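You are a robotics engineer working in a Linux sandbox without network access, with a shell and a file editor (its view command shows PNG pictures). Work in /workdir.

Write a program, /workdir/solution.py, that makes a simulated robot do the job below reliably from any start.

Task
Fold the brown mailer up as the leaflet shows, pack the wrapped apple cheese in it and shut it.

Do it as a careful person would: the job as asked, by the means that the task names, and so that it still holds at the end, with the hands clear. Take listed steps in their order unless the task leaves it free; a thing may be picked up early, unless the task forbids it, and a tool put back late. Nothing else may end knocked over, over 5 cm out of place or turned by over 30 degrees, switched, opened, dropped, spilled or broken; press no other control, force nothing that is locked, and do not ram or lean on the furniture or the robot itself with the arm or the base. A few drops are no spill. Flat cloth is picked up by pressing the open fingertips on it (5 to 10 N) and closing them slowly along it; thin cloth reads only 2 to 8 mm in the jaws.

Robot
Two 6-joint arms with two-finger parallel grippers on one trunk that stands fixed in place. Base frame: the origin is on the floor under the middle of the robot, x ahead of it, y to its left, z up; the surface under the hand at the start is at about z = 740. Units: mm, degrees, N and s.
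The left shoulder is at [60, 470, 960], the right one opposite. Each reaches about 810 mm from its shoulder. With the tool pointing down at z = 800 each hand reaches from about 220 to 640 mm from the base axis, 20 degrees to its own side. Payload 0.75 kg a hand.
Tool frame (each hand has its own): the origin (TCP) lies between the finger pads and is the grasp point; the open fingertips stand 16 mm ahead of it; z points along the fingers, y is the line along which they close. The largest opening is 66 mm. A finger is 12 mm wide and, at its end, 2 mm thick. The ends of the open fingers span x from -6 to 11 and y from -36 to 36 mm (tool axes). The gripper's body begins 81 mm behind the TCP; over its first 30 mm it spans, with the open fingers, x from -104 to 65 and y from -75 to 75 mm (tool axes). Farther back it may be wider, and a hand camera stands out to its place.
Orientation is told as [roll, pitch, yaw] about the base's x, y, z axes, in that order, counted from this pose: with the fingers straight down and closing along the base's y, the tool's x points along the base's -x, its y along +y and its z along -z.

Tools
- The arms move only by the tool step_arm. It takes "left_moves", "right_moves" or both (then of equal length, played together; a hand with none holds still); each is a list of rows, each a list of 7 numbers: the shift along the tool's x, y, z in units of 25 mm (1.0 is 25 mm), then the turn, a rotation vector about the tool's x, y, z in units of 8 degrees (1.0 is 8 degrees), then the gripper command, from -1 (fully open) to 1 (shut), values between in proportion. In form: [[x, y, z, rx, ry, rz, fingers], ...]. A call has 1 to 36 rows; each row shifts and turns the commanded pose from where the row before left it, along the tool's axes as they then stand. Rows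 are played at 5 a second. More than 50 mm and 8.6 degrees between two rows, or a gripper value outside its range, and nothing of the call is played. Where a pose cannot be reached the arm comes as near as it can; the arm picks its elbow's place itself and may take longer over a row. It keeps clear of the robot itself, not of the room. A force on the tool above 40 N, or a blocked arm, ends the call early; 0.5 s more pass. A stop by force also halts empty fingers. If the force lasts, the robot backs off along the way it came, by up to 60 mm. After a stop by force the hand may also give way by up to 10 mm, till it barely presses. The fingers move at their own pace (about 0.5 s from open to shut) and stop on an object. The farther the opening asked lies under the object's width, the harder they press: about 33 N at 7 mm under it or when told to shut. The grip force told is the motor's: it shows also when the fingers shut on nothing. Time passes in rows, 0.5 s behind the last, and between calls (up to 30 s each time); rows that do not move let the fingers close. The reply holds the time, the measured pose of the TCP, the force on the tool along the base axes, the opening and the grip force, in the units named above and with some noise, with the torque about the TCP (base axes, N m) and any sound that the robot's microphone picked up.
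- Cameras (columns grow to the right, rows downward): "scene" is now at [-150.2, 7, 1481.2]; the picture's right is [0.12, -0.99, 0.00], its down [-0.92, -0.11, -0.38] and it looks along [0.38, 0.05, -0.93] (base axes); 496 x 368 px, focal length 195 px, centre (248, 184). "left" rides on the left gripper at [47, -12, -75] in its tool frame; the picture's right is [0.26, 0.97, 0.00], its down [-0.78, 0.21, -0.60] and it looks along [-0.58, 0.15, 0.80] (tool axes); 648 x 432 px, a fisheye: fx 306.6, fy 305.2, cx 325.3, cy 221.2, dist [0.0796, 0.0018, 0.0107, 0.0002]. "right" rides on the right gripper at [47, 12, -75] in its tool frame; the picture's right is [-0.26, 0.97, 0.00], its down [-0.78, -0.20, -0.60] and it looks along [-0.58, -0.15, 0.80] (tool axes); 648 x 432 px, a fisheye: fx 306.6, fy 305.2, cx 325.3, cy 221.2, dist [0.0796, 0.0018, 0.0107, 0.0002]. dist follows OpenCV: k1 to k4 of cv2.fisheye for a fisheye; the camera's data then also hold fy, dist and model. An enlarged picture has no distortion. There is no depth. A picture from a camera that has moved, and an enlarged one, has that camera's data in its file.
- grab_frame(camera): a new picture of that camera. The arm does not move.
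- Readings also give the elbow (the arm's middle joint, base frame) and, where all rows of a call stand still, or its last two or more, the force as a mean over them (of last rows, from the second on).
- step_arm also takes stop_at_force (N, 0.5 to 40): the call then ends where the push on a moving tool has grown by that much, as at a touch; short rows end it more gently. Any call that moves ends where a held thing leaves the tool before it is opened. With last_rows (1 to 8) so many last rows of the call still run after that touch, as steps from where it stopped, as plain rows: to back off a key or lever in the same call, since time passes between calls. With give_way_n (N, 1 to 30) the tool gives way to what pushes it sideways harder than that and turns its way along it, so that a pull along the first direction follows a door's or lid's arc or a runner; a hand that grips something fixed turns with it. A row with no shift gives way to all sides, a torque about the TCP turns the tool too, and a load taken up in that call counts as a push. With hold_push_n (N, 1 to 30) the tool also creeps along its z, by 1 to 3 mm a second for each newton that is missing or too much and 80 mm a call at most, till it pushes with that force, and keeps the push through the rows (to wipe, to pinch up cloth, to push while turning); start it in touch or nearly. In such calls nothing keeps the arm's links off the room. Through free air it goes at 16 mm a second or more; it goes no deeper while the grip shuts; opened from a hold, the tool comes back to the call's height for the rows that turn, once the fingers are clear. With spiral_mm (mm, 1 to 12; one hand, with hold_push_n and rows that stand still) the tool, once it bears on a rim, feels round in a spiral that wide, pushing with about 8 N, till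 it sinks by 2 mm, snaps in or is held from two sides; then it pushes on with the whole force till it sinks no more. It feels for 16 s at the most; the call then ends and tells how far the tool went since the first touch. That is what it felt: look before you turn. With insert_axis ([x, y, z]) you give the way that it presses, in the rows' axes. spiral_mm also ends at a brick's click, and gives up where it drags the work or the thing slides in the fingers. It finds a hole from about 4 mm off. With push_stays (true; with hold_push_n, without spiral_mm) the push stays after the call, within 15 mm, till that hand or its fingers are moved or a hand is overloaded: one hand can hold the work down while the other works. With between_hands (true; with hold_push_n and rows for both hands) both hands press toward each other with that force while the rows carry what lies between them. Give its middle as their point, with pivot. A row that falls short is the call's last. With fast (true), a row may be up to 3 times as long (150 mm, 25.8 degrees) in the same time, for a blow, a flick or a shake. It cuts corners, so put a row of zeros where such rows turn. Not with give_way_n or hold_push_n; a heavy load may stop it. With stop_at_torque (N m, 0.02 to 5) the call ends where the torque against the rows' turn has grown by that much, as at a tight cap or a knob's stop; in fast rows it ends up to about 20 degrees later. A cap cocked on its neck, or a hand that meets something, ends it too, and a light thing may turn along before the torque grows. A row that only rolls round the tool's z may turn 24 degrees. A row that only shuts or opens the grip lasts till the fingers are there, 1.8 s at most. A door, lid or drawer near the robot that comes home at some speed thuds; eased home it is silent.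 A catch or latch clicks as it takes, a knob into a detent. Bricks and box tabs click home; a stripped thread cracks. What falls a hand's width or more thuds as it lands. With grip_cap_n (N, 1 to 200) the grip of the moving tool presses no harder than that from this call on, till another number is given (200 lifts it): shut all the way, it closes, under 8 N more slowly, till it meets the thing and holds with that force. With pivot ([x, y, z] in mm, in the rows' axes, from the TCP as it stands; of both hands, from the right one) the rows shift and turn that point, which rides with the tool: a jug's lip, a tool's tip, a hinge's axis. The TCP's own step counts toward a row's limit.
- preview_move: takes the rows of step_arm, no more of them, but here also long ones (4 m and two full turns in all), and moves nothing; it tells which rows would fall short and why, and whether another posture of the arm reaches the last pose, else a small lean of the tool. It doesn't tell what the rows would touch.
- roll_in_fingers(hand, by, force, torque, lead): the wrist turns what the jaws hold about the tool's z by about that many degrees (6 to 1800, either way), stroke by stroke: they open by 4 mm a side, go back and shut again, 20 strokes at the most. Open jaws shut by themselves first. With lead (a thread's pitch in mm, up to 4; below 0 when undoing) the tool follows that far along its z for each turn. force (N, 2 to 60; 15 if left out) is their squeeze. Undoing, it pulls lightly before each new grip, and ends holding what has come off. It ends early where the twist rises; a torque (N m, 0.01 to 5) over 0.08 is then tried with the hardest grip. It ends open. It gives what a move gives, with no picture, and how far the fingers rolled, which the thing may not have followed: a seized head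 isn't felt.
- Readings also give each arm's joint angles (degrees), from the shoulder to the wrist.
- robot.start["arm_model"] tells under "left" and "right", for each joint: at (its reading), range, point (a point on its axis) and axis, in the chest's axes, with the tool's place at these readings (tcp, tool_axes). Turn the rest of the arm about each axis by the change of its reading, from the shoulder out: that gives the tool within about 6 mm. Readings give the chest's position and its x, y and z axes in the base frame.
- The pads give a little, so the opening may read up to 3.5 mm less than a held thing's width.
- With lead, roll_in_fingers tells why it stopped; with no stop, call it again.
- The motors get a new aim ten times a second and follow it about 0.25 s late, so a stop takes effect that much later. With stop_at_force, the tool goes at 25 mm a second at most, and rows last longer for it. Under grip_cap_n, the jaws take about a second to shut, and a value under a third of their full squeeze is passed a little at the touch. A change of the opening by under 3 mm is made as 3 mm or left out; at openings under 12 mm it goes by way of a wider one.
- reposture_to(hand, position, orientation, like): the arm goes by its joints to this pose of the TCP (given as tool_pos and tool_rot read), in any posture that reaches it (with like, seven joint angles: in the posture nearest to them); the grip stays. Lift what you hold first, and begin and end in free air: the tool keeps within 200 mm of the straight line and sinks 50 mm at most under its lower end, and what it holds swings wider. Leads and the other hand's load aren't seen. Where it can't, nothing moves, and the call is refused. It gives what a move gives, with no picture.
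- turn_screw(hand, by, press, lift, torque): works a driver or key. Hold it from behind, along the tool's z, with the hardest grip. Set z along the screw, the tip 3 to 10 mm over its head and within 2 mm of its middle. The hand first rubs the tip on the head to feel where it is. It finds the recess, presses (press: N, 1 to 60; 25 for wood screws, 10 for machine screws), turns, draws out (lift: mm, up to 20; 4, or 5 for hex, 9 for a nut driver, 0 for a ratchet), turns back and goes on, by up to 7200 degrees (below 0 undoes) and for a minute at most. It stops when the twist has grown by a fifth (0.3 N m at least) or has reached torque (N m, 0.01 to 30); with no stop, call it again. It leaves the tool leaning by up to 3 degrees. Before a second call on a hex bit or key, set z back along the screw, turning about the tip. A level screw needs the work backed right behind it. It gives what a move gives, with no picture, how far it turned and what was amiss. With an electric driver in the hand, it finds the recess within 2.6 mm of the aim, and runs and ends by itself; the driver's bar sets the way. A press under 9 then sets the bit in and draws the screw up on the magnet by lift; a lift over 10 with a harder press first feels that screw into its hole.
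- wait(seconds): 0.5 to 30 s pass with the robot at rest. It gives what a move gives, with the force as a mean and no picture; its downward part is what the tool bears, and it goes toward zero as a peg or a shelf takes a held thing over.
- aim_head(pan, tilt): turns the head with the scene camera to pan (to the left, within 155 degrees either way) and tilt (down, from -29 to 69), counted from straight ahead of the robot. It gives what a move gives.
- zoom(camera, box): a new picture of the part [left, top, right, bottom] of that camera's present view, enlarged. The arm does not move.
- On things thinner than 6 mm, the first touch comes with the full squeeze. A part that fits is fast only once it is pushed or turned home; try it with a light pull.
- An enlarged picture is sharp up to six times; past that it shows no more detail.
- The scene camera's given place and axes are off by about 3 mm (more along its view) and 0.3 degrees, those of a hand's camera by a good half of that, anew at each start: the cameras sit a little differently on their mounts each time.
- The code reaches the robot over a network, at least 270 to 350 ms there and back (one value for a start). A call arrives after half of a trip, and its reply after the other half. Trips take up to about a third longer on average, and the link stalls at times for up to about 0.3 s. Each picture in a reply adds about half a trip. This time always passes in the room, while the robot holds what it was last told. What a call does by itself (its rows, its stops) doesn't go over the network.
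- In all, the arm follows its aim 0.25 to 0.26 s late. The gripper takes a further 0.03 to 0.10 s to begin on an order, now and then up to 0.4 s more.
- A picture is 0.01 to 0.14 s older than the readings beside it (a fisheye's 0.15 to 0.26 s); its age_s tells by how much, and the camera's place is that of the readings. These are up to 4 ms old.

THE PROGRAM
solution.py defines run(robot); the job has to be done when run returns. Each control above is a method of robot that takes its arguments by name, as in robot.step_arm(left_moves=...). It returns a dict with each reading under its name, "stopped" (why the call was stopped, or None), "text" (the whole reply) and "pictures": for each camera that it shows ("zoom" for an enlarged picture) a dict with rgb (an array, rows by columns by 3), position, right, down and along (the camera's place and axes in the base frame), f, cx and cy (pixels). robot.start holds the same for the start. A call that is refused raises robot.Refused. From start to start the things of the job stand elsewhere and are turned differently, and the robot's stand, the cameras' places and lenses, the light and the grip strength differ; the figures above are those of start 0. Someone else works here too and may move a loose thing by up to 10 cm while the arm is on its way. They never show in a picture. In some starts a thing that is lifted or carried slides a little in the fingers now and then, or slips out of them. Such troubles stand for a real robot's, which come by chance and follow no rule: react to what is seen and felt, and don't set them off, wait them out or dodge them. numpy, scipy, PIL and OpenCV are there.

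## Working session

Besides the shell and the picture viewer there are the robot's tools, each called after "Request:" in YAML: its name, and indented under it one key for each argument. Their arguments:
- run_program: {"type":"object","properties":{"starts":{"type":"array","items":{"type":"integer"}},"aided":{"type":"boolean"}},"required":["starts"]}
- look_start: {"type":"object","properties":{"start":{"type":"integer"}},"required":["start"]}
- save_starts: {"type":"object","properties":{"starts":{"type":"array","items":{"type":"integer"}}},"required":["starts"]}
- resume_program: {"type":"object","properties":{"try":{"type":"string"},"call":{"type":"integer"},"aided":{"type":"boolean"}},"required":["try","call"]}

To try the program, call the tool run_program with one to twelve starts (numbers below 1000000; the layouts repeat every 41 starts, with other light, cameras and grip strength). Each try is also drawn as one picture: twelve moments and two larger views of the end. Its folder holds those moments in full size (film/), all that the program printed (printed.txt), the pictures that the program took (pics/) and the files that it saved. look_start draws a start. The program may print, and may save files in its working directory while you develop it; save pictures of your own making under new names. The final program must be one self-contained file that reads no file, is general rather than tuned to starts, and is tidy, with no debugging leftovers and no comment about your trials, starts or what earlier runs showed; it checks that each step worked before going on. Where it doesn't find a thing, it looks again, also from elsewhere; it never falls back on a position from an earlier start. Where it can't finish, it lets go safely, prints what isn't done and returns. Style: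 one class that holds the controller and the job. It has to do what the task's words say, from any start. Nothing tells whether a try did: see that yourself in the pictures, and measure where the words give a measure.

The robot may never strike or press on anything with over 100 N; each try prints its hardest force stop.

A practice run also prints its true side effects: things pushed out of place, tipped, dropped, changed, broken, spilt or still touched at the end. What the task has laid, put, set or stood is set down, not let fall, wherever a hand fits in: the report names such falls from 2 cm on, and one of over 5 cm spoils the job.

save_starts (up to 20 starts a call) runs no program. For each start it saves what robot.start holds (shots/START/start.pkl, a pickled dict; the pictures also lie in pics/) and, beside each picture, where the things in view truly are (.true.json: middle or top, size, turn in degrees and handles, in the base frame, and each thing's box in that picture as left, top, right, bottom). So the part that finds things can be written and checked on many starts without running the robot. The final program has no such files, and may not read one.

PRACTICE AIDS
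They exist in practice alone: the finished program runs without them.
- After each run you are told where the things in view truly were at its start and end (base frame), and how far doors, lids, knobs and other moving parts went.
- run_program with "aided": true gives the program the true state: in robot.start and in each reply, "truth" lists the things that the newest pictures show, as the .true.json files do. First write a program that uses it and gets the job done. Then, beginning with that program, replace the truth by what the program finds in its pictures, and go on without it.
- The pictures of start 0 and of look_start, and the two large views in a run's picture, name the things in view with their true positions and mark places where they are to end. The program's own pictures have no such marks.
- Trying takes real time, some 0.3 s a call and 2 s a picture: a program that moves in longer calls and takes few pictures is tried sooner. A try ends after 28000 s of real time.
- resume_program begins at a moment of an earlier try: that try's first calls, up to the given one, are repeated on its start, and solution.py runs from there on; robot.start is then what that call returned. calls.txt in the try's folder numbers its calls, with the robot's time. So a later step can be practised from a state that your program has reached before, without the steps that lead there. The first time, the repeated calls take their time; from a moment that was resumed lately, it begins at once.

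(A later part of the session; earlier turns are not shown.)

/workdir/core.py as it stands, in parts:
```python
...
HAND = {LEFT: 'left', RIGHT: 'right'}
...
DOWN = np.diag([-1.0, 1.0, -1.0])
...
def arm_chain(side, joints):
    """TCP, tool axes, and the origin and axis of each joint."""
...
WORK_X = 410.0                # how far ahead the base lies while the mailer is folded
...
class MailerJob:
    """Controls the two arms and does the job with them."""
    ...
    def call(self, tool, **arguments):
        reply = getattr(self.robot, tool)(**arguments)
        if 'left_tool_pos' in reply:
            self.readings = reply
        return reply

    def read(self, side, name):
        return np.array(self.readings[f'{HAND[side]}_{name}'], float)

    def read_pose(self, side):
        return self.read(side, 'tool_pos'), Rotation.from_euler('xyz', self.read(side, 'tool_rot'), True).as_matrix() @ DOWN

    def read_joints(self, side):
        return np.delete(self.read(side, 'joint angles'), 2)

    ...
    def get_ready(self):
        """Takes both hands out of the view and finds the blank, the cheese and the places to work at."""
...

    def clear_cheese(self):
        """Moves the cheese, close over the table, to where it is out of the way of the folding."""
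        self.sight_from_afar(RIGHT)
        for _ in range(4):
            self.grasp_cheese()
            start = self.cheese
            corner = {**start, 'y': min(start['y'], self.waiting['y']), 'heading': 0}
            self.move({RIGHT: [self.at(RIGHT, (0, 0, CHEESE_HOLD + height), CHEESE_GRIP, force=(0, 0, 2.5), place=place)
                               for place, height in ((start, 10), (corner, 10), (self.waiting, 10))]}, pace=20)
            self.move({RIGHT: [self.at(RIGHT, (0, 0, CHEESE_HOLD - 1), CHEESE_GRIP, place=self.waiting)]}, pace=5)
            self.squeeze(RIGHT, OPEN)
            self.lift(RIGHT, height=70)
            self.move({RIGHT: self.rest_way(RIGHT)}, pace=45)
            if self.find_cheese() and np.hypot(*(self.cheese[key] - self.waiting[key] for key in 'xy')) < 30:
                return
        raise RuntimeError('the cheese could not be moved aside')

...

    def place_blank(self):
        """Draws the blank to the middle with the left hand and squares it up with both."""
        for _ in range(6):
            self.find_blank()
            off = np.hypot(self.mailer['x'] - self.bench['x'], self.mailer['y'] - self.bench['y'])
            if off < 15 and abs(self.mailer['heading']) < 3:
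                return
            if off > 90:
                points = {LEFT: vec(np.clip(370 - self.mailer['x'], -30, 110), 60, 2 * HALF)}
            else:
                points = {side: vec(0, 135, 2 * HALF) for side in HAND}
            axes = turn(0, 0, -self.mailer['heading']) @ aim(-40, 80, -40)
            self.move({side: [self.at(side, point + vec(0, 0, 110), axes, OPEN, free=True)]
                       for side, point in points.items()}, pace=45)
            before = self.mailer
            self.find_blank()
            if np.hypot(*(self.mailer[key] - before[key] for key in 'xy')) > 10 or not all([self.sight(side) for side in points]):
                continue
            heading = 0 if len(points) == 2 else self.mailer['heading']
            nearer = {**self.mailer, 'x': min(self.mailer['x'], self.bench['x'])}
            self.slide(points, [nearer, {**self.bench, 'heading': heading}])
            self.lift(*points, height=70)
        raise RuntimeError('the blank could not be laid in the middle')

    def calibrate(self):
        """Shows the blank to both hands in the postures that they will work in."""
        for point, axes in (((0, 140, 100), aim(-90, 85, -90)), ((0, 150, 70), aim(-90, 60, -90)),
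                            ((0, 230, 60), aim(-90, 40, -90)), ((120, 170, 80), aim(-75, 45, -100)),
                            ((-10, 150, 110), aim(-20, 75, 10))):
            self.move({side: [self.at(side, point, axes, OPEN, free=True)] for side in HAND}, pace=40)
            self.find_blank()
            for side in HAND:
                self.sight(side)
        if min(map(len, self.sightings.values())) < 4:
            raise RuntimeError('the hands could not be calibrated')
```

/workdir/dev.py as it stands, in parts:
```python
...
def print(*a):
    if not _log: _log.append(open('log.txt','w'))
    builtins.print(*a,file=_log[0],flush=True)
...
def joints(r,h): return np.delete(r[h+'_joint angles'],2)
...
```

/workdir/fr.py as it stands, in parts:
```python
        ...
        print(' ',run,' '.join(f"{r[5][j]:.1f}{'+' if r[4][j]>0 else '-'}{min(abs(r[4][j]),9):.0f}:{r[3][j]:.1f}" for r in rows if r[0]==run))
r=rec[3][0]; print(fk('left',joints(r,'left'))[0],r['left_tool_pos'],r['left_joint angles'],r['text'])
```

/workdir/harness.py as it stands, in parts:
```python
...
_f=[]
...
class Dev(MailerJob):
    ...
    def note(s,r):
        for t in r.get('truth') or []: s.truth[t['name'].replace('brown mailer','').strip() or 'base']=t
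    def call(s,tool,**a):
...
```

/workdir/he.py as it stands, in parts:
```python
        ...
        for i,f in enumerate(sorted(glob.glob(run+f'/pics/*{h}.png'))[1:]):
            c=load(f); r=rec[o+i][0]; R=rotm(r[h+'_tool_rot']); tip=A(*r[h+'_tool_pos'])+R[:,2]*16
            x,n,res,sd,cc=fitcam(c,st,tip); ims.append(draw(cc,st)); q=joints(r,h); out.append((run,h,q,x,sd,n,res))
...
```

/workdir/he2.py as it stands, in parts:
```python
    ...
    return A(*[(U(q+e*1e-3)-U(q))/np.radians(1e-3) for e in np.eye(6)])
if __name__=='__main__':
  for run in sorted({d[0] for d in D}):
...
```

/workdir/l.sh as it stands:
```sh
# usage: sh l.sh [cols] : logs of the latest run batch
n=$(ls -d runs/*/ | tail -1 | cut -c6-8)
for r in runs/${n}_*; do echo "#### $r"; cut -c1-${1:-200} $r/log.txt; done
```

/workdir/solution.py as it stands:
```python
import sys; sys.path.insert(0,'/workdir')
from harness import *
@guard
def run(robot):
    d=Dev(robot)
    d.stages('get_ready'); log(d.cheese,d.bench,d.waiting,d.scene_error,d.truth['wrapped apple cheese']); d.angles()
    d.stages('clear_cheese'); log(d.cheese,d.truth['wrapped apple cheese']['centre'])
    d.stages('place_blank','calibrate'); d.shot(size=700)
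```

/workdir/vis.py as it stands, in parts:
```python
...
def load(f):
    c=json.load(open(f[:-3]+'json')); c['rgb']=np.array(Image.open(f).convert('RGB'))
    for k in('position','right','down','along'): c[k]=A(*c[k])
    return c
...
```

```bash
cd /workdir; sh l.sh
```

```text
#### runs/022_start2
== get_ready: call 8 t 10.5 {'x': 437.6, 'y': 295.2, 'heading': 10.1}
Traceback (most recent call last):
  File "/workdir/harness.py", line 47, in run
    try: f(robot)
         ~^^^^^^^
  File "solution.py", line 6, in run
    d.stages('get_ready'); log(d.cheese,d.bench,d.waiting,d.scene_error,d.truth['wrapped apple cheese']); d.angles()
                           ~~~^^^^^^^^^^^^^^^^^^^^^^^^^^^^^^^^^^^^^^^^^^^^^^^^^^^^^^^^^^^^^^^^^^^^^^^^^^
  File "/workdir/harness.py", line 8, in log
    builtins.print(*[f'{x:.1f}' if isinstance(x,(float,np.floating)) else {k:round(float(v),1) for k,v in x.items()} if isinstance(x,dict) else x for x in a],file=_f[0],flush=True)
                                                                                   ~~~~~^^^
ValueError: could not convert string to float: 'wrapped apple cheese'

#### runs/022_start39
== get_ready: call 8 t 9.8 {'x': 316.3, 'y': 114.0, 'heading': 1.3}
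Traceback (most recent call last):
  File "/workdir/harness.py", line 47, in run
    try: f(robot)
         ~^^^^^^^
  File "solution.py", line 6, in run
    d.stages('get_ready'); log(d.cheese,d.bench,d.waiting,d.scene_error,d.truth['wrapped apple cheese']); d.angles()
                           ~~~^^^^^^^^^^^^^^^^^^^^^^^^^^^^^^^^^^^^^^^^^^^^^^^^^^^^^^^^^^^^^^^^^^^^^^^^^^
  File "/workdir/harness.py", line 8, in log
    builtins.print(*[f'{x:.1f}' if isinstance(x,(float,np.floating)) else {k:round(float(v),1) for k,v in x.items()} if isinstance(x,dict) else x for x in a],file=_f[0],flush=True)
                                                                                   ~~~~~^^^
ValueError: could not convert string to float: 'wrapped apple cheese'
```

```bash
cd /workdir && python3 - <<'E'
s=open('harness.py').read()
s=s.replace("{k:round(float(v),1) for k,v in x.items()} if isinstance(x,dict)","{k:round(float(v),1) if isinstance(v,(float,np.floating)) else v for k,v in x.items()} if isinstance(x,dict)")
open('harness.py','w').write(s)
E
cat > dry.py <<'E'
"""offline dry run: ideal arms, no pictures"""
import harness,builtins,pickle,json,types,sys
from harness import *
harness._f.append(sys.stdout)
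class Dry(Dev):
    def __init__(s,n=39):
        st=pickle.load(open(f'/workdir/shots/{n}/start.pkl','rb')); s.n=0; s.truth={}; s.path=[]; s.label=''
        MailerJob.__init__(s,types.SimpleNamespace(start=st)); s.readings=dict(st)
        th={}
        for c in('scene','left','right'): th.update({t['name']:t for t in json.load(open(f'/workdir/shots/{n}/pics/000_{c}.true.json'))['things']})
        P=lambda t:{'x':t['centre'][0],'y':t['centre'][1],'heading':t['yaw']+90}
        s.real=P(th['brown mailer']); s.realcheese=P(th['wrapped apple cheese']); s.mailer=dict(s.real); s.cheese=dict(s.realcheese)
        for side in HAND: s.joints[side]=s.read_joints(side); s.command[side]=s.read_pose(side)
    def call(s,tool,**a): s.n+=1; s.sync(); return {'stopped':None,'text':''}
    def sync(s):
        for side,h in HAND.items():
            p,R=arm_chain(side,s.joints[side])[:2]
            s.readings.update({h+'_tool_pos':p,h+'_tool_rot':Rotation.from_matrix(R@DOWN).as_euler('xyz',True),h+'_joint angles':np.insert(s.joints[side],2,0),h+'_width':s.opening[side]})
    def reposture(s,side,p,R): super().reposture(side,p,R); s.sync()
    def play(s,plans,rest=0,**o):
        for i in range(max(map(len,plans.values()))):
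            s.path.append((s.label,{side:(plans[side][min(i,len(plans[side])-1)][:2] if side in plans else (s.joints[side],s.opening[side])) for side in HAND},dict(s.mailer),dict(s.cheese)))
        return super().play(plans,rest,**o)
    def find_blank(s,level=False): s.mailer=dict(s.real); return True
    def find_cheese(s): s.cheese=dict(s.realcheese); return True
    def sight(s,side): s.sightings[side].append(0); return True
    def hand_view(s,side): return None,None
    def holds_cheese(s): s.realcheese=dict(s.waiting); return True
    def slide(s,points,stations): super().slide(points,stations); s.real={**s.real,**stations[-1]}; s.mailer=dict(s.real)
    def snap(s,name): pass
    def shot(s,*a,**k): pass
    def zoom(s,*a,**k): pass
    def say(s,*a): pass
core.fit_cheese=lambda v,p,span:(p,99)
if __name__=='__main__':
    for n in range(41):
        d=Dry(n); c=d.cheese
        d.choose_places=lambda:None; d.get_ready()
        d.bench={'x':float(np.clip(c['x']+350-325,290,WORK_X)),'y':0,'heading':0}; d.waiting={'x':590,'y':max(-330,c['y']-165),'heading':0}
        try:
            for st in('clear_cheese','place_blank','calibrate'): getattr(d,st)()
            q=np.array([[p[1][s][0] for s in HAND] for p in d.path]); print(n,len(q),'q5min',q[:,:,4].min(0).round(),end=' | ')
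        except RuntimeError as e: print('\n',n,st,e)
E
python3 dry.py
```

```text
0 179 q5min [16. 28.] | 1 181 q5min [24. 23.] | 2 168 q5min [19. 37.] | 3 172 q5min [28. 22.] | 4 167 q5min [23. 20.] | 5 180 q5min [17. 20.] | 6 177 q5min [23. 21.] | 7 162 q5min [26. 23.] | 8 166 q5min [23. 19.] | 9 172 q5min [17. 34.] | 10 162 q5min [28. 22.] | 11 166 q5min [25. 25.] | 12 188 q5min [22. 19.] | 13 174 q5min [20. 26.] | 14 158 q5min [30. 27.] | 15 172 q5min [19. 25.] | 16 171 q5min [25. 23.] | 17 187 q5min [21. 26.] | 18 190 q5min [19. 24.] | 19 181 q5min [24. 21.] | 20 195 q5min [27. 19.] | 21 187 q5min [24. 26.] | 22 162 q5min [26. 22.] | 23 169 q5min [22. 30.] | 24 165 q5min [21. 27.] | 25 165 q5min [23. 31.] | 26 173 q5min [19. 37.] | 27 166 q5min [30. 19.] | 28 169 q5min [21. 24.] | 29 186 q5min [14. 29.] | 30 187 q5min [20. 27.] | 31 189 q5min [20. 27.] | 32 182 q5min [22. 29.] | 33 164 q5min [24. 23.] | 34 174 q5min [20. 29.] | 35 179 q5min [16. 22.] | 36 159 q5min [25. 23.] | 37 174 q5min [25. 20.] | 38 174 q5min [18. 23.] | 39 147 q5min [26. 16.] | 40 158 q5min [25. 27.] | 
```

```bash
cd /workdir && ls && wc -l core.py harness.py dry.py solution.py && cat core.py
```

```text
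__pycache__
core.py
dev.py
dry.py
fitk.py
fr.py
geo.py
geo2.py
harness.py
he.pkl
he.py
he2.py
he3.py
l.sh
pics
runs
sheet.py
shots
solution.py
start0
survey.py
t1.py
t2.py
top.py
vis.py
  777 core.py
   49 harness.py
   43 dry.py
    8 solution.py
  877 total
"""Fold a roll-end mailer, pack the cheese in it and shut it, with two soft-jointed arms."""
import cv2
import numpy as np
from scipy.optimize import least_squares
from scipy.spatial.transform import Rotation

LEFT, RIGHT = 1, -1
HAND = {LEFT: 'left', RIGHT: 'right'}
TABLE = 740.0                 # height of the table top
HALF = 1.4                    # half the card's thickness
TIP = 16.0                    # from the TCP to the fingertips
OPEN = 66.0                   # largest opening of the fingers


def vec(*values):
    return np.array(values, float)


def turn(x, y, z):
    """Rotation matrix of a rotation vector in degrees."""
    return Rotation.from_rotvec([x, y, z], degrees=True).as_matrix()


def turn_of(matrix):
    return Rotation.from_matrix(matrix).as_rotvec(degrees=True)


def polar(angle):
    return vec(np.cos(np.radians(angle)), np.sin(np.radians(angle)))


# ---------------------------------------------------------------- the arms

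DOWN = np.diag([-1.0, 1.0, -1.0])
JOINT_AXES = vec((0, 0, 1), (0, 1, 0), (0, 1, 0), (1, 0, 0), (0, 1, 0), (1, 0, 0))
JOINT_STEPS = vec((60, -470, 960), (0, 0, 0), (60, 0, 300), (300, 0, 0), (0, 0, 0), (0, 0, 0))
FLANGE = vec((0, 0, 1), (0, 1, 0), (-1, 0, 0))
WRIST_TO_TCP = 199.8
JOINT_LOW = vec(-170, -100, 8, -170, 4, -170)
JOINT_HIGH = vec(170, 68, 174, 170, 122, 170)
STIFFNESS = np.radians(vec(65, 230, 230, 60, 90, 15))            # N m per degree
CALIBRATION_SPREAD = vec(1, 1, 1, 3, 3, 4, 5, 5, 5, 2, 2, 2)     # joint zeros, shift of the arm, shift of its camera


def mirror(side):
    """Takes what is written for the left hand to the given hand."""
    return np.diag([1.0, side, 1.0])


def to_world(place, point, side=LEFT):
    """A point in the frame of a thing on the table, written for its left side, in the robot's frame."""
    return vec(place['x'], place['y'], TABLE) + point @ mirror(side) @ turn(0, 0, -place['heading'])


def from_world(place, point, side=LEFT):
    return (point - vec(place['x'], place['y'], TABLE)) @ turn(0, 0, place['heading']) @ mirror(side)


def aim(azimuth, dip, roll=0, lean=0):
    """Tool axes pointing to azimuth, dip below level, rolled about z, then leant about the closing line."""
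    return turn(0, 0, azimuth) @ turn(0, dip - 90, 0) @ DOWN @ turn(0, 0, roll) @ turn(0, lean, 0)


def arm_chain(side, joints):
    """TCP, tool axes, and the origin and axis of each joint."""
    point, axes, origins, hinges = np.zeros(3), np.eye(3), [], []
    rotations = Rotation.from_rotvec(JOINT_AXES * (joints - vec(0, 0, 90, 0, 0, 0))[:, None], degrees=True)
    for step, axis, rotation in zip(JOINT_STEPS, JOINT_AXES, rotations.as_matrix()):
        point = point + axes @ step
        origins.append(point)
        hinges.append(axes @ axis)
        axes = axes @ rotation
    flip = mirror(-side)
    return (flip @ (point + axes[:, 0] * WRIST_TO_TCP), flip @ axes @ FLANGE @ flip,
            origins @ flip, -side * (hinges @ flip))


def arm_joints(side, point, axes):
    """Joint angles for a tool pose, or None where the arm does not reach it."""
    flip = mirror(-side)
    axes = flip @ axes @ flip
    wrist = flip @ point - axes[:, 2] * WRIST_TO_TCP - JOINT_STEPS[0]
    upper, fore = np.linalg.norm(JOINT_STEPS[2]), JOINT_STEPS[3, 0]
    cosine = (wrist @ wrist - upper ** 2 - fore ** 2) / (2 * upper * fore)
    if abs(cosine) > 1:
        return None
    bend, crook = np.arccos(cosine), np.arctan2(JOINT_STEPS[2, 0], JOINT_STEPS[2, 2])
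    lift = np.arctan2(np.hypot(*wrist[:2]), wrist[2]) - np.arctan2(fore * np.sin(bend), upper + fore * cosine)
    first = np.degrees([np.arctan2(wrist[1], wrist[0]), lift - crook, bend + crook])
    rest = (turn(0, 0, first[0]) @ turn(0, first[1] + first[2] - 90, 0)).T @ axes @ FLANGE.T
    joints = np.r_[first, np.degrees([np.arctan2(rest[1, 0], -rest[2, 0]), np.arccos(np.clip(rest[0, 0], -1, 1)),
                                      np.arctan2(rest[0, 1], rest[0, 2])])]
    return joints if (joints > JOINT_LOW).all() and (joints < JOINT_HIGH).all() else None


def servo_lead(side, joints, sense, force):
    """How far the joints' aim must lead them against sag, friction and a force exerted by the fingertips."""
    point, axes, origins, hinges = arm_chain(side, joints)

    def torque(at, load):
        return np.cross(hinges, at - origins) @ load / 1000

    weight = (torque(origins[2], vec(0, 0, 9.8)) * (np.arange(6) < 2) + torque(origins[3], vec(0, 0, 2.9))
              + torque(point + axes @ vec(-10, 0, -110), vec(0, 0, 8.8)))
    friction = vec(0.3, 0.1 * abs(weight[1]), 0.62, 0.25, 0.3, 0.4)
    return (weight * vec(0, 0.15, 0.16, 0.4, 0.4, 0) + friction * sense
            + torque(point + axes[:, 2] * TIP, force) / STIFFNESS)


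# ---------------------------------------------------------------- the blank
# Mailer frame: origin under the middle of the base, x toward the lid, y to the left.

def cut_blank():
    """For each panel: its parent, a point and the axis of its crease, and its outline in the flat blank."""
    def whole(half):
        return half + [(x, -y) for x, y in half[::-1]]

    panels = {
        'base': (None, (0, 0, 0), (0, 0, 1), whole([(-61.5, 98.2), (61.5, 98.2)])),
        'front': ('base', (-61.5, 0, 0), (0, 1, 0),
                  whole([(-113.5, 1), (-116.5, 8), (-124.5, 11.5), (-124.5, 95), (-61.5, 95)])),
        'back': ('base', (61.5, 0, 0), (0, -1, 0), whole([(61.5, 95), (124.4, 95)])),
        'lid': ('back', (124.4, 0, 0), (0, -1, 0), whole([(124.4, 87), (244.1, 87)])),
        'tuck': ('lid', (244.1, 0, 0), (0, -1, 0),
                 whole([(244.1, 82.5), (284, 82.5), (293, 80), (299.6, 73.5), (302, 64.5)]))}
    ear = [(65, 95), (65, 148), (68.5, 152), (107, 152), (120, 128), (122, 95)]
    flaps = [
        ('front ear', 'front', [(-x, y) for x, y in ear]),
        ('back ear', 'back', ear),
        ('outer', 'base', [(-63, 98.2), (-63, 161.4), (63, 161.4), (63, 98.2)]),
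        ('top', '{} outer', [(-58.5, 161.4), (-58.5, 168.1), (58.5, 168.1), (58.5, 161.4)]),
        ('inner', '{} top', [(-58.5, 168.1), (-56, 229), (-45, 229), (-43, 232), (-22, 232), (-20, 229), (20, 229),
                             (22, 232), (43, 232), (45, 229), (56, 229), (58.5, 168.1)]),
        ('wing', 'lid', [(126.4, 87), (128.4, 95), (133.4, 105), (141.3, 115), (152.5, 125), (178.5, 141),
                         (219.5, 141), (238, 87)])]
    for side, hand in HAND.items():
        for name, parent, outline in flaps:
            panels[f'{hand} {name}'] = (parent.format(hand), (0, side * outline[0][1], 0), (side, 0, 0),
                                        [(x, side * y) for x, y in outline])
    return panels


def trace_blank():
    """Points along all panel edges with their outward normals and panels, and a stencil of each panel."""
    points, normals, owners, stencils = [], [], [], []
    for index, (_, _, _, outline) in enumerate(BLANK.values()):
        outline = vec(*outline)
        if cv2.contourArea(outline.astype('f4'), True) < 0:
            outline = outline[::-1]
        stencil = np.zeros(STENCIL_SIZE, np.uint8)
        cv2.fillPoly(stencil, [np.round((outline + STENCIL_ORIGIN)[:, ::-1] * 32).astype('i4')], 1, shift=4)
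        stencils.append(stencil)
        for start, end in zip(outline, np.roll(outline, -1, 0)):
            length = np.linalg.norm(end - start)
            count = int(length / 5)
            for share in (np.arange(count) + 0.5) / max(count, 1):
                points.append([*(start + share * (end - start)), 0])
                normals.append(np.cross([*(end - start), 0], (0, 0, 1)) / length)
                owners.append(index)
    return vec(*points), vec(*normals), np.array(owners), stencils


BLANK = cut_blank()
PANELS = list(BLANK)
STENCIL_ORIGIN, STENCIL_SIZE = vec(140, 250), (920, 1000)       # two cells to the millimetre
EDGE_POINTS, EDGE_NORMALS, EDGE_PANELS, STENCILS = trace_blank()


def panel_frames(mailer):
    """Axes and origins that take each panel from the flat blank to where it is; mailer holds place and angles."""
    axes, origins = [], []
    for name, (parent, point, axis, _) in BLANK.items():
        if parent is None:
            axes.append(turn(0, 0, mailer['heading']))
            origins.append(vec(mailer['x'], mailer['y'], TABLE + HALF))
        else:
            above, fold = PANELS.index(parent), turn(*vec(*axis) * mailer.get(name, 0))
            axes.append(axes[above] @ fold)
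            origins.append(origins[above] + axes[above] @ (point - fold @ point))
    return vec(*axes), vec(*origins)


def first_hits(frames, eye, targets):
    """For rays from the eye through the targets: the first panel met (-1 for none) and how far before the target."""
    rays = targets - eye
    nearest, met = np.full(len(rays), np.inf), np.full(len(rays), -1)
    for index, (axes, origin) in enumerate(zip(*frames)):
        start, way = (eye - origin) @ axes, rays @ axes
        share = -start[2] / np.where(abs(way[:, 2]) < 1e-9, 1e-9, way[:, 2])
        cell = np.round((start[:2] + share[:, None] * way[:, :2] + STENCIL_ORIGIN) * 2)
        cell = np.clip(cell, 0, vec(*STENCIL_SIZE) - 1).astype(int)
        hit = (share > 0) & (share < nearest) & (STENCILS[index][cell[:, 0], cell[:, 1]] > 0)
        nearest[hit], met[hit] = share[hit], index
    return met, (1 - nearest) * np.linalg.norm(rays, axis=1)


def panel_edges(frames, eye):
    """The edge points as seen from the eye (on the rim that bounds the card), their normals and tangents."""
    axes, origins = frames[0][EDGE_PANELS], frames[1][EDGE_PANELS]
    points = np.einsum('nij,nj->ni', axes, EDGE_POINTS) + origins
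    normals, faces = np.einsum('nij,nj->ni', axes, EDGE_NORMALS), axes[:, :, 2]
    rim = -np.sign(((points - eye) * faces).sum(1) * ((points - eye) * normals).sum(1))
    return points + HALF * rim[:, None] * faces, normals, np.cross(faces, normals)


# ---------------------------------------------------------------- pictures

def make_view(picture):
    """A picture's camera, with its brightness, redness and the masks of card and of table."""
    rgb = cv2.GaussianBlur(np.asarray(picture['rgb'], 'f4'), (0, 0), 0.8) + 4
    red, green, blue = rgb.transpose(2, 0, 1)
    redness, yellowness = (red - green) / (red + green), (green - blue) / (green + blue)
    return {'eye': vec(*picture['position']), 'axes': vec(picture['right'], picture['down'], picture['along']).T,
            'focus': vec(picture['f'], picture.get('fy') or picture['f']), 'centre': vec(picture['cx'], picture['cy']),
            'fisheye': picture.get('dist'), 'rgb': rgb, 'light': rgb.mean(2), 'redness': redness,
            'card': ((redness > 0.035) & (yellowness > 0.05)).astype('f4'),
            'wrap': ((redness > -0.03) & (rgb.max(2) > 0.5 * np.percentile(rgb.max(2), 90))).astype('f4'),
            'table': ((redness < -0.03) & (yellowness > -0.02)).astype('f4')}


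def shifted(view, about, change):
    """The view with its camera shifted by change[:3] and turned by change[3:] about a point."""
    rotation = turn(*change[3:])
    return {**view, 'eye': about + change[:3] + rotation @ (view['eye'] - about), 'axes': rotation @ view['axes']}


def project(view, points):
    local = (points - view['eye']) @ view['axes']
    if view['fisheye'] is None:
        scale = 1 / np.maximum(local[..., 2], 1e-3)
    else:
        radius = np.maximum(np.hypot(local[..., 0], local[..., 1]), 1e-9)
        angle = np.arctan2(radius, local[..., 2])
        scale = angle * np.polyval([*view['fisheye'][::-1], 1], angle ** 2) / radius
    return local[..., :2] * scale[..., None] * view['focus'] + view['centre']


def sample(image, pixels):
    """The image's values at these pixels, zero outside it."""
    grid = np.clip(pixels.reshape(-1, pixels.shape[-2], 2), -9, 9999).astype('f4')
    values = cv2.remap(image, grid, None, cv2.INTER_LINEAR, borderMode=cv2.BORDER_CONSTANT, borderValue=0)
    return values.reshape(pixels.shape[:-1] + image.shape[2:])


def across(view, points, normals, tangents):
    """Pixels of edge points and the picture's unit directions that lead outward across the edge."""
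    pixels = project(view, points)
    outward = (project(view, points + tangents * 0.2) - pixels)[:, ::-1] * (1, -1)
    outward *= np.sign(((project(view, points + normals * 0.2) - pixels) * outward).sum(1))[:, None]
    return pixels, outward / (np.linalg.norm(outward, axis=1)[:, None] + 1e-9)


def find_rims(view, inside, pixels, outward, span):
    """Across each edge point: how far off the thing ends and the table begins, and whether it was found."""
    steps = np.arange(-span - 4, span + 4.1, 0.5)
    lines = pixels[:, None] + steps[None, :, None] * outward[:, None]
    thing, table, redness = sample(view[inside], lines), sample(view['table'], lines), sample(view['redness'], lines)
    strength = np.minimum(thing[:, :-16], table[:, 16:]) * (redness[:, 6:-10] - redness[:, 10:-6])
    best = (strength * np.exp(-0.5 * (steps[8:-8] / span) ** 2)).argmax(1)
    return steps[8:-8][best], strength[np.arange(len(best)), best] > 0.025


def fit_edges(pixels_of, measure, spread, spans, start=None):
    """Fits parameters, held near zero by their spread, so that modelled edges fall on the picture's edges.

    Returns them, their information matrix, and how many edge points agree and were found.
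    """
    values = np.zeros(len(spread)) if start is None else vec(*start)
    prior = np.diag(1 / np.square(spread))
    for span in spans:
        chosen, outward, offsets = measure(values, span)
        pixels = pixels_of(values)[chosen]
        slopes = np.stack([((pixels_of(values + 0.01 * unit)[chosen] - pixels) * outward).sum(1) / 0.01
                           for unit in np.eye(len(values))], 1)
        step, noise = np.zeros(len(values)), max(span / 5, 0.8)
        for _ in range(6):
            weights = 0.25 / (noise ** 2 + (offsets - slopes @ step) ** 2)
            information = slopes.T @ (slopes * weights[:, None]) + prior
            step = np.linalg.solve(information, slopes.T @ (weights * offsets) - prior @ values)
        values = values + step
    return values, information, int((abs(offsets - slopes @ step) < 1.5).sum()), len(offsets)


def fit_camera(view, mailer, about, spread, span):
    """The shift and turn of a camera that lay the mailer's outline on its picture."""
    frames = panel_frames(mailer)
    points, normals, tangents = panel_edges(frames, view['eye'])
    free = first_hits(frames, view['eye'], points + 3 * normals)[0] < 0
    points, normals, tangents = points[free], normals[free], tangents[free]

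    def pixels_of(change):
        return project(shifted(view, about, change), points)

    def measure(change, reach):
< truncated lines 327-548 >
...und = self.true_pose(side, self.joints[side])[0], self.true_pose(side)[0]
                if np.linalg.norm(meant - found) > within:
                    miss = self.joints[side] - self.read_joints(side)
                    miss[3::2] = 0
                    self.sense[side] = np.where(abs(miss) > 0.15, np.sign(miss), self.sense[side])
                    self.trim[side] = self.trim[side] + 0.6 * miss
                    plans[side] = [(self.joints[side], self.opening[side], self.load[side])]
            if not plans:
                return
            self.play(plans)

    def reposture(self, side, point, axes):
        """Takes a hand by its joints to a pose as read, which also makes its command known exactly."""
        joints = arm_joints(side, point, axes)
        self.call('reposture_to', hand=HAND[side], position=list(point), like=list(np.insert(joints, 2, 0)),
                  orientation=list(Rotation.from_matrix(axes @ DOWN).as_euler('xyz', True)))
        self.command[side], self.joints[side] = (point, axes), joints
        self.load[side], self.trim[side] = np.zeros(3), np.zeros(6)

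    # ------------------------------------------------------------ looking

    def zoom(self, point, size):
        """An enlarged scene picture, size millimetres wide, round a point."""
        middle = project(self.scene, point)
        half = self.scene['focus'][0] * size / 2 / ((point - self.scene['eye']) @ self.scene['axes'][:, 2]) * vec(1, 0.742)
        limit = vec(*self.scene['light'].shape[::-1])
        middle = np.clip(middle, half, limit - half)
        reply = self.call('zoom', camera='scene', box=[int(value) for value in np.r_[middle - half, middle + half]])
        return shifted(make_view(reply['pictures']['zoom']), *self.scene_error)

    def survey(self):
        """A new picture of the whole table."""
        self.scene = make_view(self.call('grab_frame', camera='scene')['pictures']['scene'])
        return shifted(self.scene, *self.scene_error)

    def find_blank(self, level=False):
        """Finds the flat blank; with level, it also serves to set the scene camera's height and tilt right."""
        self.mailer, score = match_blank(self.survey())
        view = self.zoom(to_world(self.mailer, (85, 0, 0)), 680)
        about = to_world(self.mailer, (0, 0, 0))
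        spread = vec(12, 12, 6, 0.3, 0.3, 4) if level else vec(12, 12, 0.01, 0.001, 0.001, 4)
        change, _, agree, _ = fit_camera(view, self.mailer, about, spread, 14)
        self.mailer = {'x': about[0] - change[0], 'y': about[1] - change[1], 'heading': self.mailer['heading'] - change[5]}
        if level:
            self.scene_error = to_world(self.mailer, (0, 0, 0)), change * vec(0, 0, 1, 1, 1, 0)
        return score > 0.35 and agree > 80

    def find_cheese(self):
        rough, score = match_cheese(self.survey(), self.mailer)
        self.cheese, agree = fit_cheese(self.zoom(to_world(rough, (0, 0, 16)), 380), rough, 24)
        return score > 0.5 and agree > 40

    def hand_view(self, side):
        """A hand's picture, with the camera placed as the calibration has it, and its mount on the tool."""
        view = make_view(self.call('grab_frame', camera=HAND[side])['pictures'][HAND[side]])
        point, axes = self.read_pose(side)
        mount = (view['eye'] - point) @ axes, axes.T @ view['axes']
        eye, axes = self.camera_pose(side, self.read_joints(side), mount, self.calibration[side])
        return {**view, 'eye': eye, 'axes': axes}, mount

    def camera_pose(self, side, joints, mount, calibration):
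        point, axes = self.true_pose(side, joints, calibration)
        return point + axes @ (mount[0] + calibration[9:]), axes @ mount[1]

    def sight(self, side):
        """Finds from the blank in a hand's picture where that hand truly is, and refits the arm's calibration."""
        view, mount = self.hand_view(side)
        about, doubt = self.true_pose(side)[0], 1 / (1 + len(self.sightings[side]))
        change, information, agree, found = fit_camera(view, self.mailer, about, vec(10, 10, 10, 4, 4, 4), 12 + 45 * doubt)
        if agree < 60 or agree < 0.8 * found:
            return False
        seen = shifted(view, about, change)
        spread = np.linalg.inv(information) + np.diag(vec(0.7, 0.7, 0.7, 0.15, 0.15, 0.15) ** 2)
        self.sightings[side].append((self.read_joints(side), mount, seen['eye'], seen['axes'], about - view['eye'],
                                     np.linalg.inv(np.linalg.cholesky(spread))))
        self.calibration[side] = least_squares(lambda values: self.sighting_errors(side, values), self.calibration[side],
                                               loss='soft_l1', f_scale=2).x
        return True

    def sighting_errors(self, side, calibration):
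        errors = [calibration / CALIBRATION_SPREAD]
        for joints, mount, seen_eye, seen_axes, lever, weight in self.sightings[side]:
            eye, axes = self.camera_pose(side, joints, mount, calibration)
            rotation = axes @ seen_axes.T
            errors.append(weight @ np.r_[eye - seen_eye + rotation @ lever - lever, turn_of(rotation)])
        return np.concatenate(errors)

    # ------------------------------------------------------------ common moves

    def reaches(self, side, *way):
        return all(arm_joints(side, goal['point'] - self.calibration[side][6:9], goal['axes']) is not None for goal in way)

    def rest_way(self, side):
        return [self.at(side, (280, 470, 200), aim(0, 90), OPEN, free=True, place=ROBOT)]

    def press(self, points, axes, force, opening=0, finger=0):
        """Sets fingertips down, each hand on its point, and presses there with the given force."""
        self.move({side: [self.at(side, point + vec(0, 0, 4), axes, opening, finger),
                          self.at(side, point, axes, opening, finger, (0, 0, -force))]
                   for side, point in points.items()}, pace=12)
        for _ in range(4):
            found = {side: self.fingertip(side, finger) for side in points}
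            if all(abs(found[side][2] - points[side][2]) < 1.2 for side in points):
                break
            points = found
            self.move({side: [self.at(side, point, axes, opening, finger, (0, 0, -force))]
                       for side, point in points.items()})
        return found

    def lift(self, *sides, height=40):
        """Takes hands straight up."""
        poses = {side: self.true_pose(side) for side in sides}
        self.move({side: [{'point': point + vec(0, 0, rise), 'axes': axes, 'opening': self.opening[side],
                           'force': np.zeros(3), 'free': False} for rise in (2, height)]
                   for side, (point, axes) in poses.items()})

    # ------------------------------------------------------------ making room

    def get_ready(self):
        """Takes both hands out of the view and finds the blank, the cheese and the places to work at."""
        for side in HAND:
            goal = self.rest_way(side)[0]
            self.reposture(side, goal['point'], goal['axes'])
        self.call('aim_head', pan=5, tilt=60)
        if not self.find_blank(level=True):
            raise RuntimeError('the blank was not found')
        if not self.find_cheese():
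            raise RuntimeError('the cheese was not found')
        self.choose_places()

    def choose_places(self):
        """Where on the free table the blank is to lie, and where the cheese is to wait."""
        view = shifted(self.scene, *self.scene_error)
        cells = np.stack([MAP_X, MAP_Y, np.full_like(MAP_X, TABLE)], -1)
        free = table_map(view, 'table') > 0.5
        free |= first_hits(panel_frames(self.mailer), view['eye'], cells.reshape(-1, 3))[0].reshape(free.shape) >= 0
        free |= (abs(from_world(self.cheese, cells)[..., :2] - (12, 0)) < (88, 50)).all(-1)
        free = cv2.morphologyEx(free.astype(np.uint8), cv2.MORPH_CLOSE, np.ones((5, 5), np.uint8))
        lane = (MAP_Y > -90) & (MAP_Y < self.mailer['y'] + 90)
        far = np.min(MAP_X[lane & (MAP_X > 520) & (free == 0)], initial=MAP_X.max())
        self.bench = {'x': float(np.clip(far - 325, 290, WORK_X)), 'y': 0.0, 'heading': 0.0}
        room = cv2.erode(free, np.ones((int(160 / MAP_CELL), int(110 / MAP_CELL)), np.uint8)) > 0
        room &= (MAP_Y < -215) & (MAP_X < 610) & ((MAP_X > 570) | (MAP_Y < -420))
        if not room.any():
            raise RuntimeError('there is no room for the cheese')
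        cell = np.unravel_index(np.where(room, np.hypot(MAP_X - 590, MAP_Y + 330), np.inf).argmin(), room.shape)
        self.waiting = {'x': MAP_X[cell], 'y': MAP_Y[cell], 'heading': 0.0}

    def sight_from_afar(self, side):
        """A first calibration of a hand, from wherever it can see the blank."""
        shoulder = JOINT_STEPS[0, :2] * (1, -side)
        way = vec(self.mailer['x'] + 40, self.mailer['y']) - shoulder
        place = {**self.mailer, 'heading': np.degrees(np.arctan2(way[1], way[0]))}
        for distance in range(60, 400, 30):
            goal = self.at(side, (-distance, 0, 150), aim(0, 80), OPEN, free=True, place=place)
            if self.reaches(side, goal):
                self.move({side: [goal]}, pace=45)
                if self.find_blank() and self.sight(side):
                    return
        raise RuntimeError(f'the {HAND[side]} hand does not see the blank')

    def grasp_cheese(self):
        """Looks at the cheese from just above it until it lies as expected, then takes it by its long sides."""
        for _ in range(5):
            place = self.cheese
            self.move({RIGHT: [self.at(RIGHT, (0, 0, 110), CHEESE_GRIP, OPEN, free=True, place=place),
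                               self.at(RIGHT, (0, 0, 55), CHEESE_GRIP, OPEN, place=place)]}, pace=35)
            self.settle(RIGHT)
            view = self.hand_view(RIGHT)[0]
            seen, agree = fit_cheese(view, place, 40)
            if agree < 30:
                self.lift(RIGHT, height=100)
                self.move({RIGHT: self.rest_way(RIGHT)}, pace=45)
                self.find_cheese()
                continue
            self.cheese = seen
            if np.hypot(seen['x'] - place['x'], seen['y'] - place['y']) > 20:
                continue
            self.move({RIGHT: [self.at(RIGHT, (0, 0, 42), CHEESE_GRIP, OPEN, place=seen)]})
            self.settle(RIGHT, within=1.2)
            self.move({RIGHT: [self.at(RIGHT, (0, 0, CHEESE_HOLD), CHEESE_GRIP, OPEN, place=seen)]}, pace=10)
            self.squeeze(RIGHT, 0, GENTLE)
            if self.holds_cheese():
                return
            self.squeeze(RIGHT, OPEN)
            self.lift(RIGHT, height=70)
        raise RuntimeError('the cheese could not be taken')

    def squeeze(self, side, opening, cap=200):
        self.opening[side] = opening
        self.play({side: [(self.joints[side], opening, self.load[side])]}, rest=3, grip_cap_n=cap)

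    def holds_cheese(self):
        return abs(self.read(RIGHT, 'width') - CHEESE[1]) < 7

    def clear_cheese(self):
        """Moves the cheese, close over the table, to where it is out of the way of the folding."""
        self.sight_from_afar(RIGHT)
        for _ in range(4):
            self.grasp_cheese()
            start = self.cheese
            corner = {**start, 'y': min(start['y'], self.waiting['y']), 'heading': 0}
            self.move({RIGHT: [self.at(RIGHT, (0, 0, CHEESE_HOLD + height), CHEESE_GRIP, force=(0, 0, 2.5), place=place)
                               for place, height in ((start, 10), (corner, 10), (self.waiting, 10))]}, pace=20)
            self.move({RIGHT: [self.at(RIGHT, (0, 0, CHEESE_HOLD - 1), CHEESE_GRIP, place=self.waiting)]}, pace=5)
            self.squeeze(RIGHT, OPEN)
            self.lift(RIGHT, height=70)
            self.move({RIGHT: self.rest_way(RIGHT)}, pace=45)
            if self.find_cheese() and np.hypot(*(self.cheese[key] - self.waiting[key] for key in 'xy')) < 30:
                return
        raise RuntimeError('the cheese could not be moved aside')

    def slide(self, points, stations):
        """Presses fingertips on the mailer and draws it over the table by way of these places."""
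        axes = turn(0, 0, -self.mailer['heading']) @ aim(-40, 80, -40)
        self.move({side: [self.at(side, point + vec(0, 0, 25), axes)] for side, point in points.items()})
        points = self.press(points, axes, 12)
        ways, last = {side: [] for side in points}, self.mailer
        for place in stations:
            for side, point in points.items():
                way = (to_world(place, point, side) - to_world(last, point, side)) @ turn(0, 0, place['heading']) @ mirror(side)
                force = 4 * way / max(np.linalg.norm(way), 8) + vec(0, 0, -12)
                ways[side].append(self.at(side, point, axes, force=force, place=place))
            last = place
        self.move(ways, pace=15)
        self.lift(*points)

    def place_blank(self):
        """Draws the blank to the middle with the left hand and squares it up with both."""
        for _ in range(6):
            self.find_blank()
            off = np.hypot(self.mailer['x'] - self.bench['x'], self.mailer['y'] - self.bench['y'])
            if off < 15 and abs(self.mailer['heading']) < 3:
                return
            if off > 90:
                points = {LEFT: vec(np.clip(370 - self.mailer['x'], -30, 110), 60, 2 * HALF)}
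            else:
                points = {side: vec(0, 135, 2 * HALF) for side in HAND}
            axes = turn(0, 0, -self.mailer['heading']) @ aim(-40, 80, -40)
            self.move({side: [self.at(side, point + vec(0, 0, 110), axes, OPEN, free=True)]
                       for side, point in points.items()}, pace=45)
            before = self.mailer
            self.find_blank()
            if np.hypot(*(self.mailer[key] - before[key] for key in 'xy')) > 10 or not all([self.sight(side) for side in points]):
                continue
            heading = 0 if len(points) == 2 else self.mailer['heading']
            nearer = {**self.mailer, 'x': min(self.mailer['x'], self.bench['x'])}
            self.slide(points, [nearer, {**self.bench, 'heading': heading}])
            self.lift(*points, height=70)
        raise RuntimeError('the blank could not be laid in the middle')

    def calibrate(self):
        """Shows the blank to both hands in the postures that they will work in."""
        for point, axes in (((0, 140, 100), aim(-90, 85, -90)), ((0, 150, 70), aim(-90, 60, -90)),
                            ((0, 230, 60), aim(-90, 40, -90)), ((120, 170, 80), aim(-75, 45, -100)),
                            ((-10, 150, 110), aim(-20, 75, 10))):
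            self.move({side: [self.at(side, point, axes, OPEN, free=True)] for side in HAND}, pace=40)
            self.find_blank()
            for side in HAND:
                self.sight(side)
        if min(map(len, self.sightings.values())) < 4:
            raise RuntimeError('the hands could not be calibrated')
```

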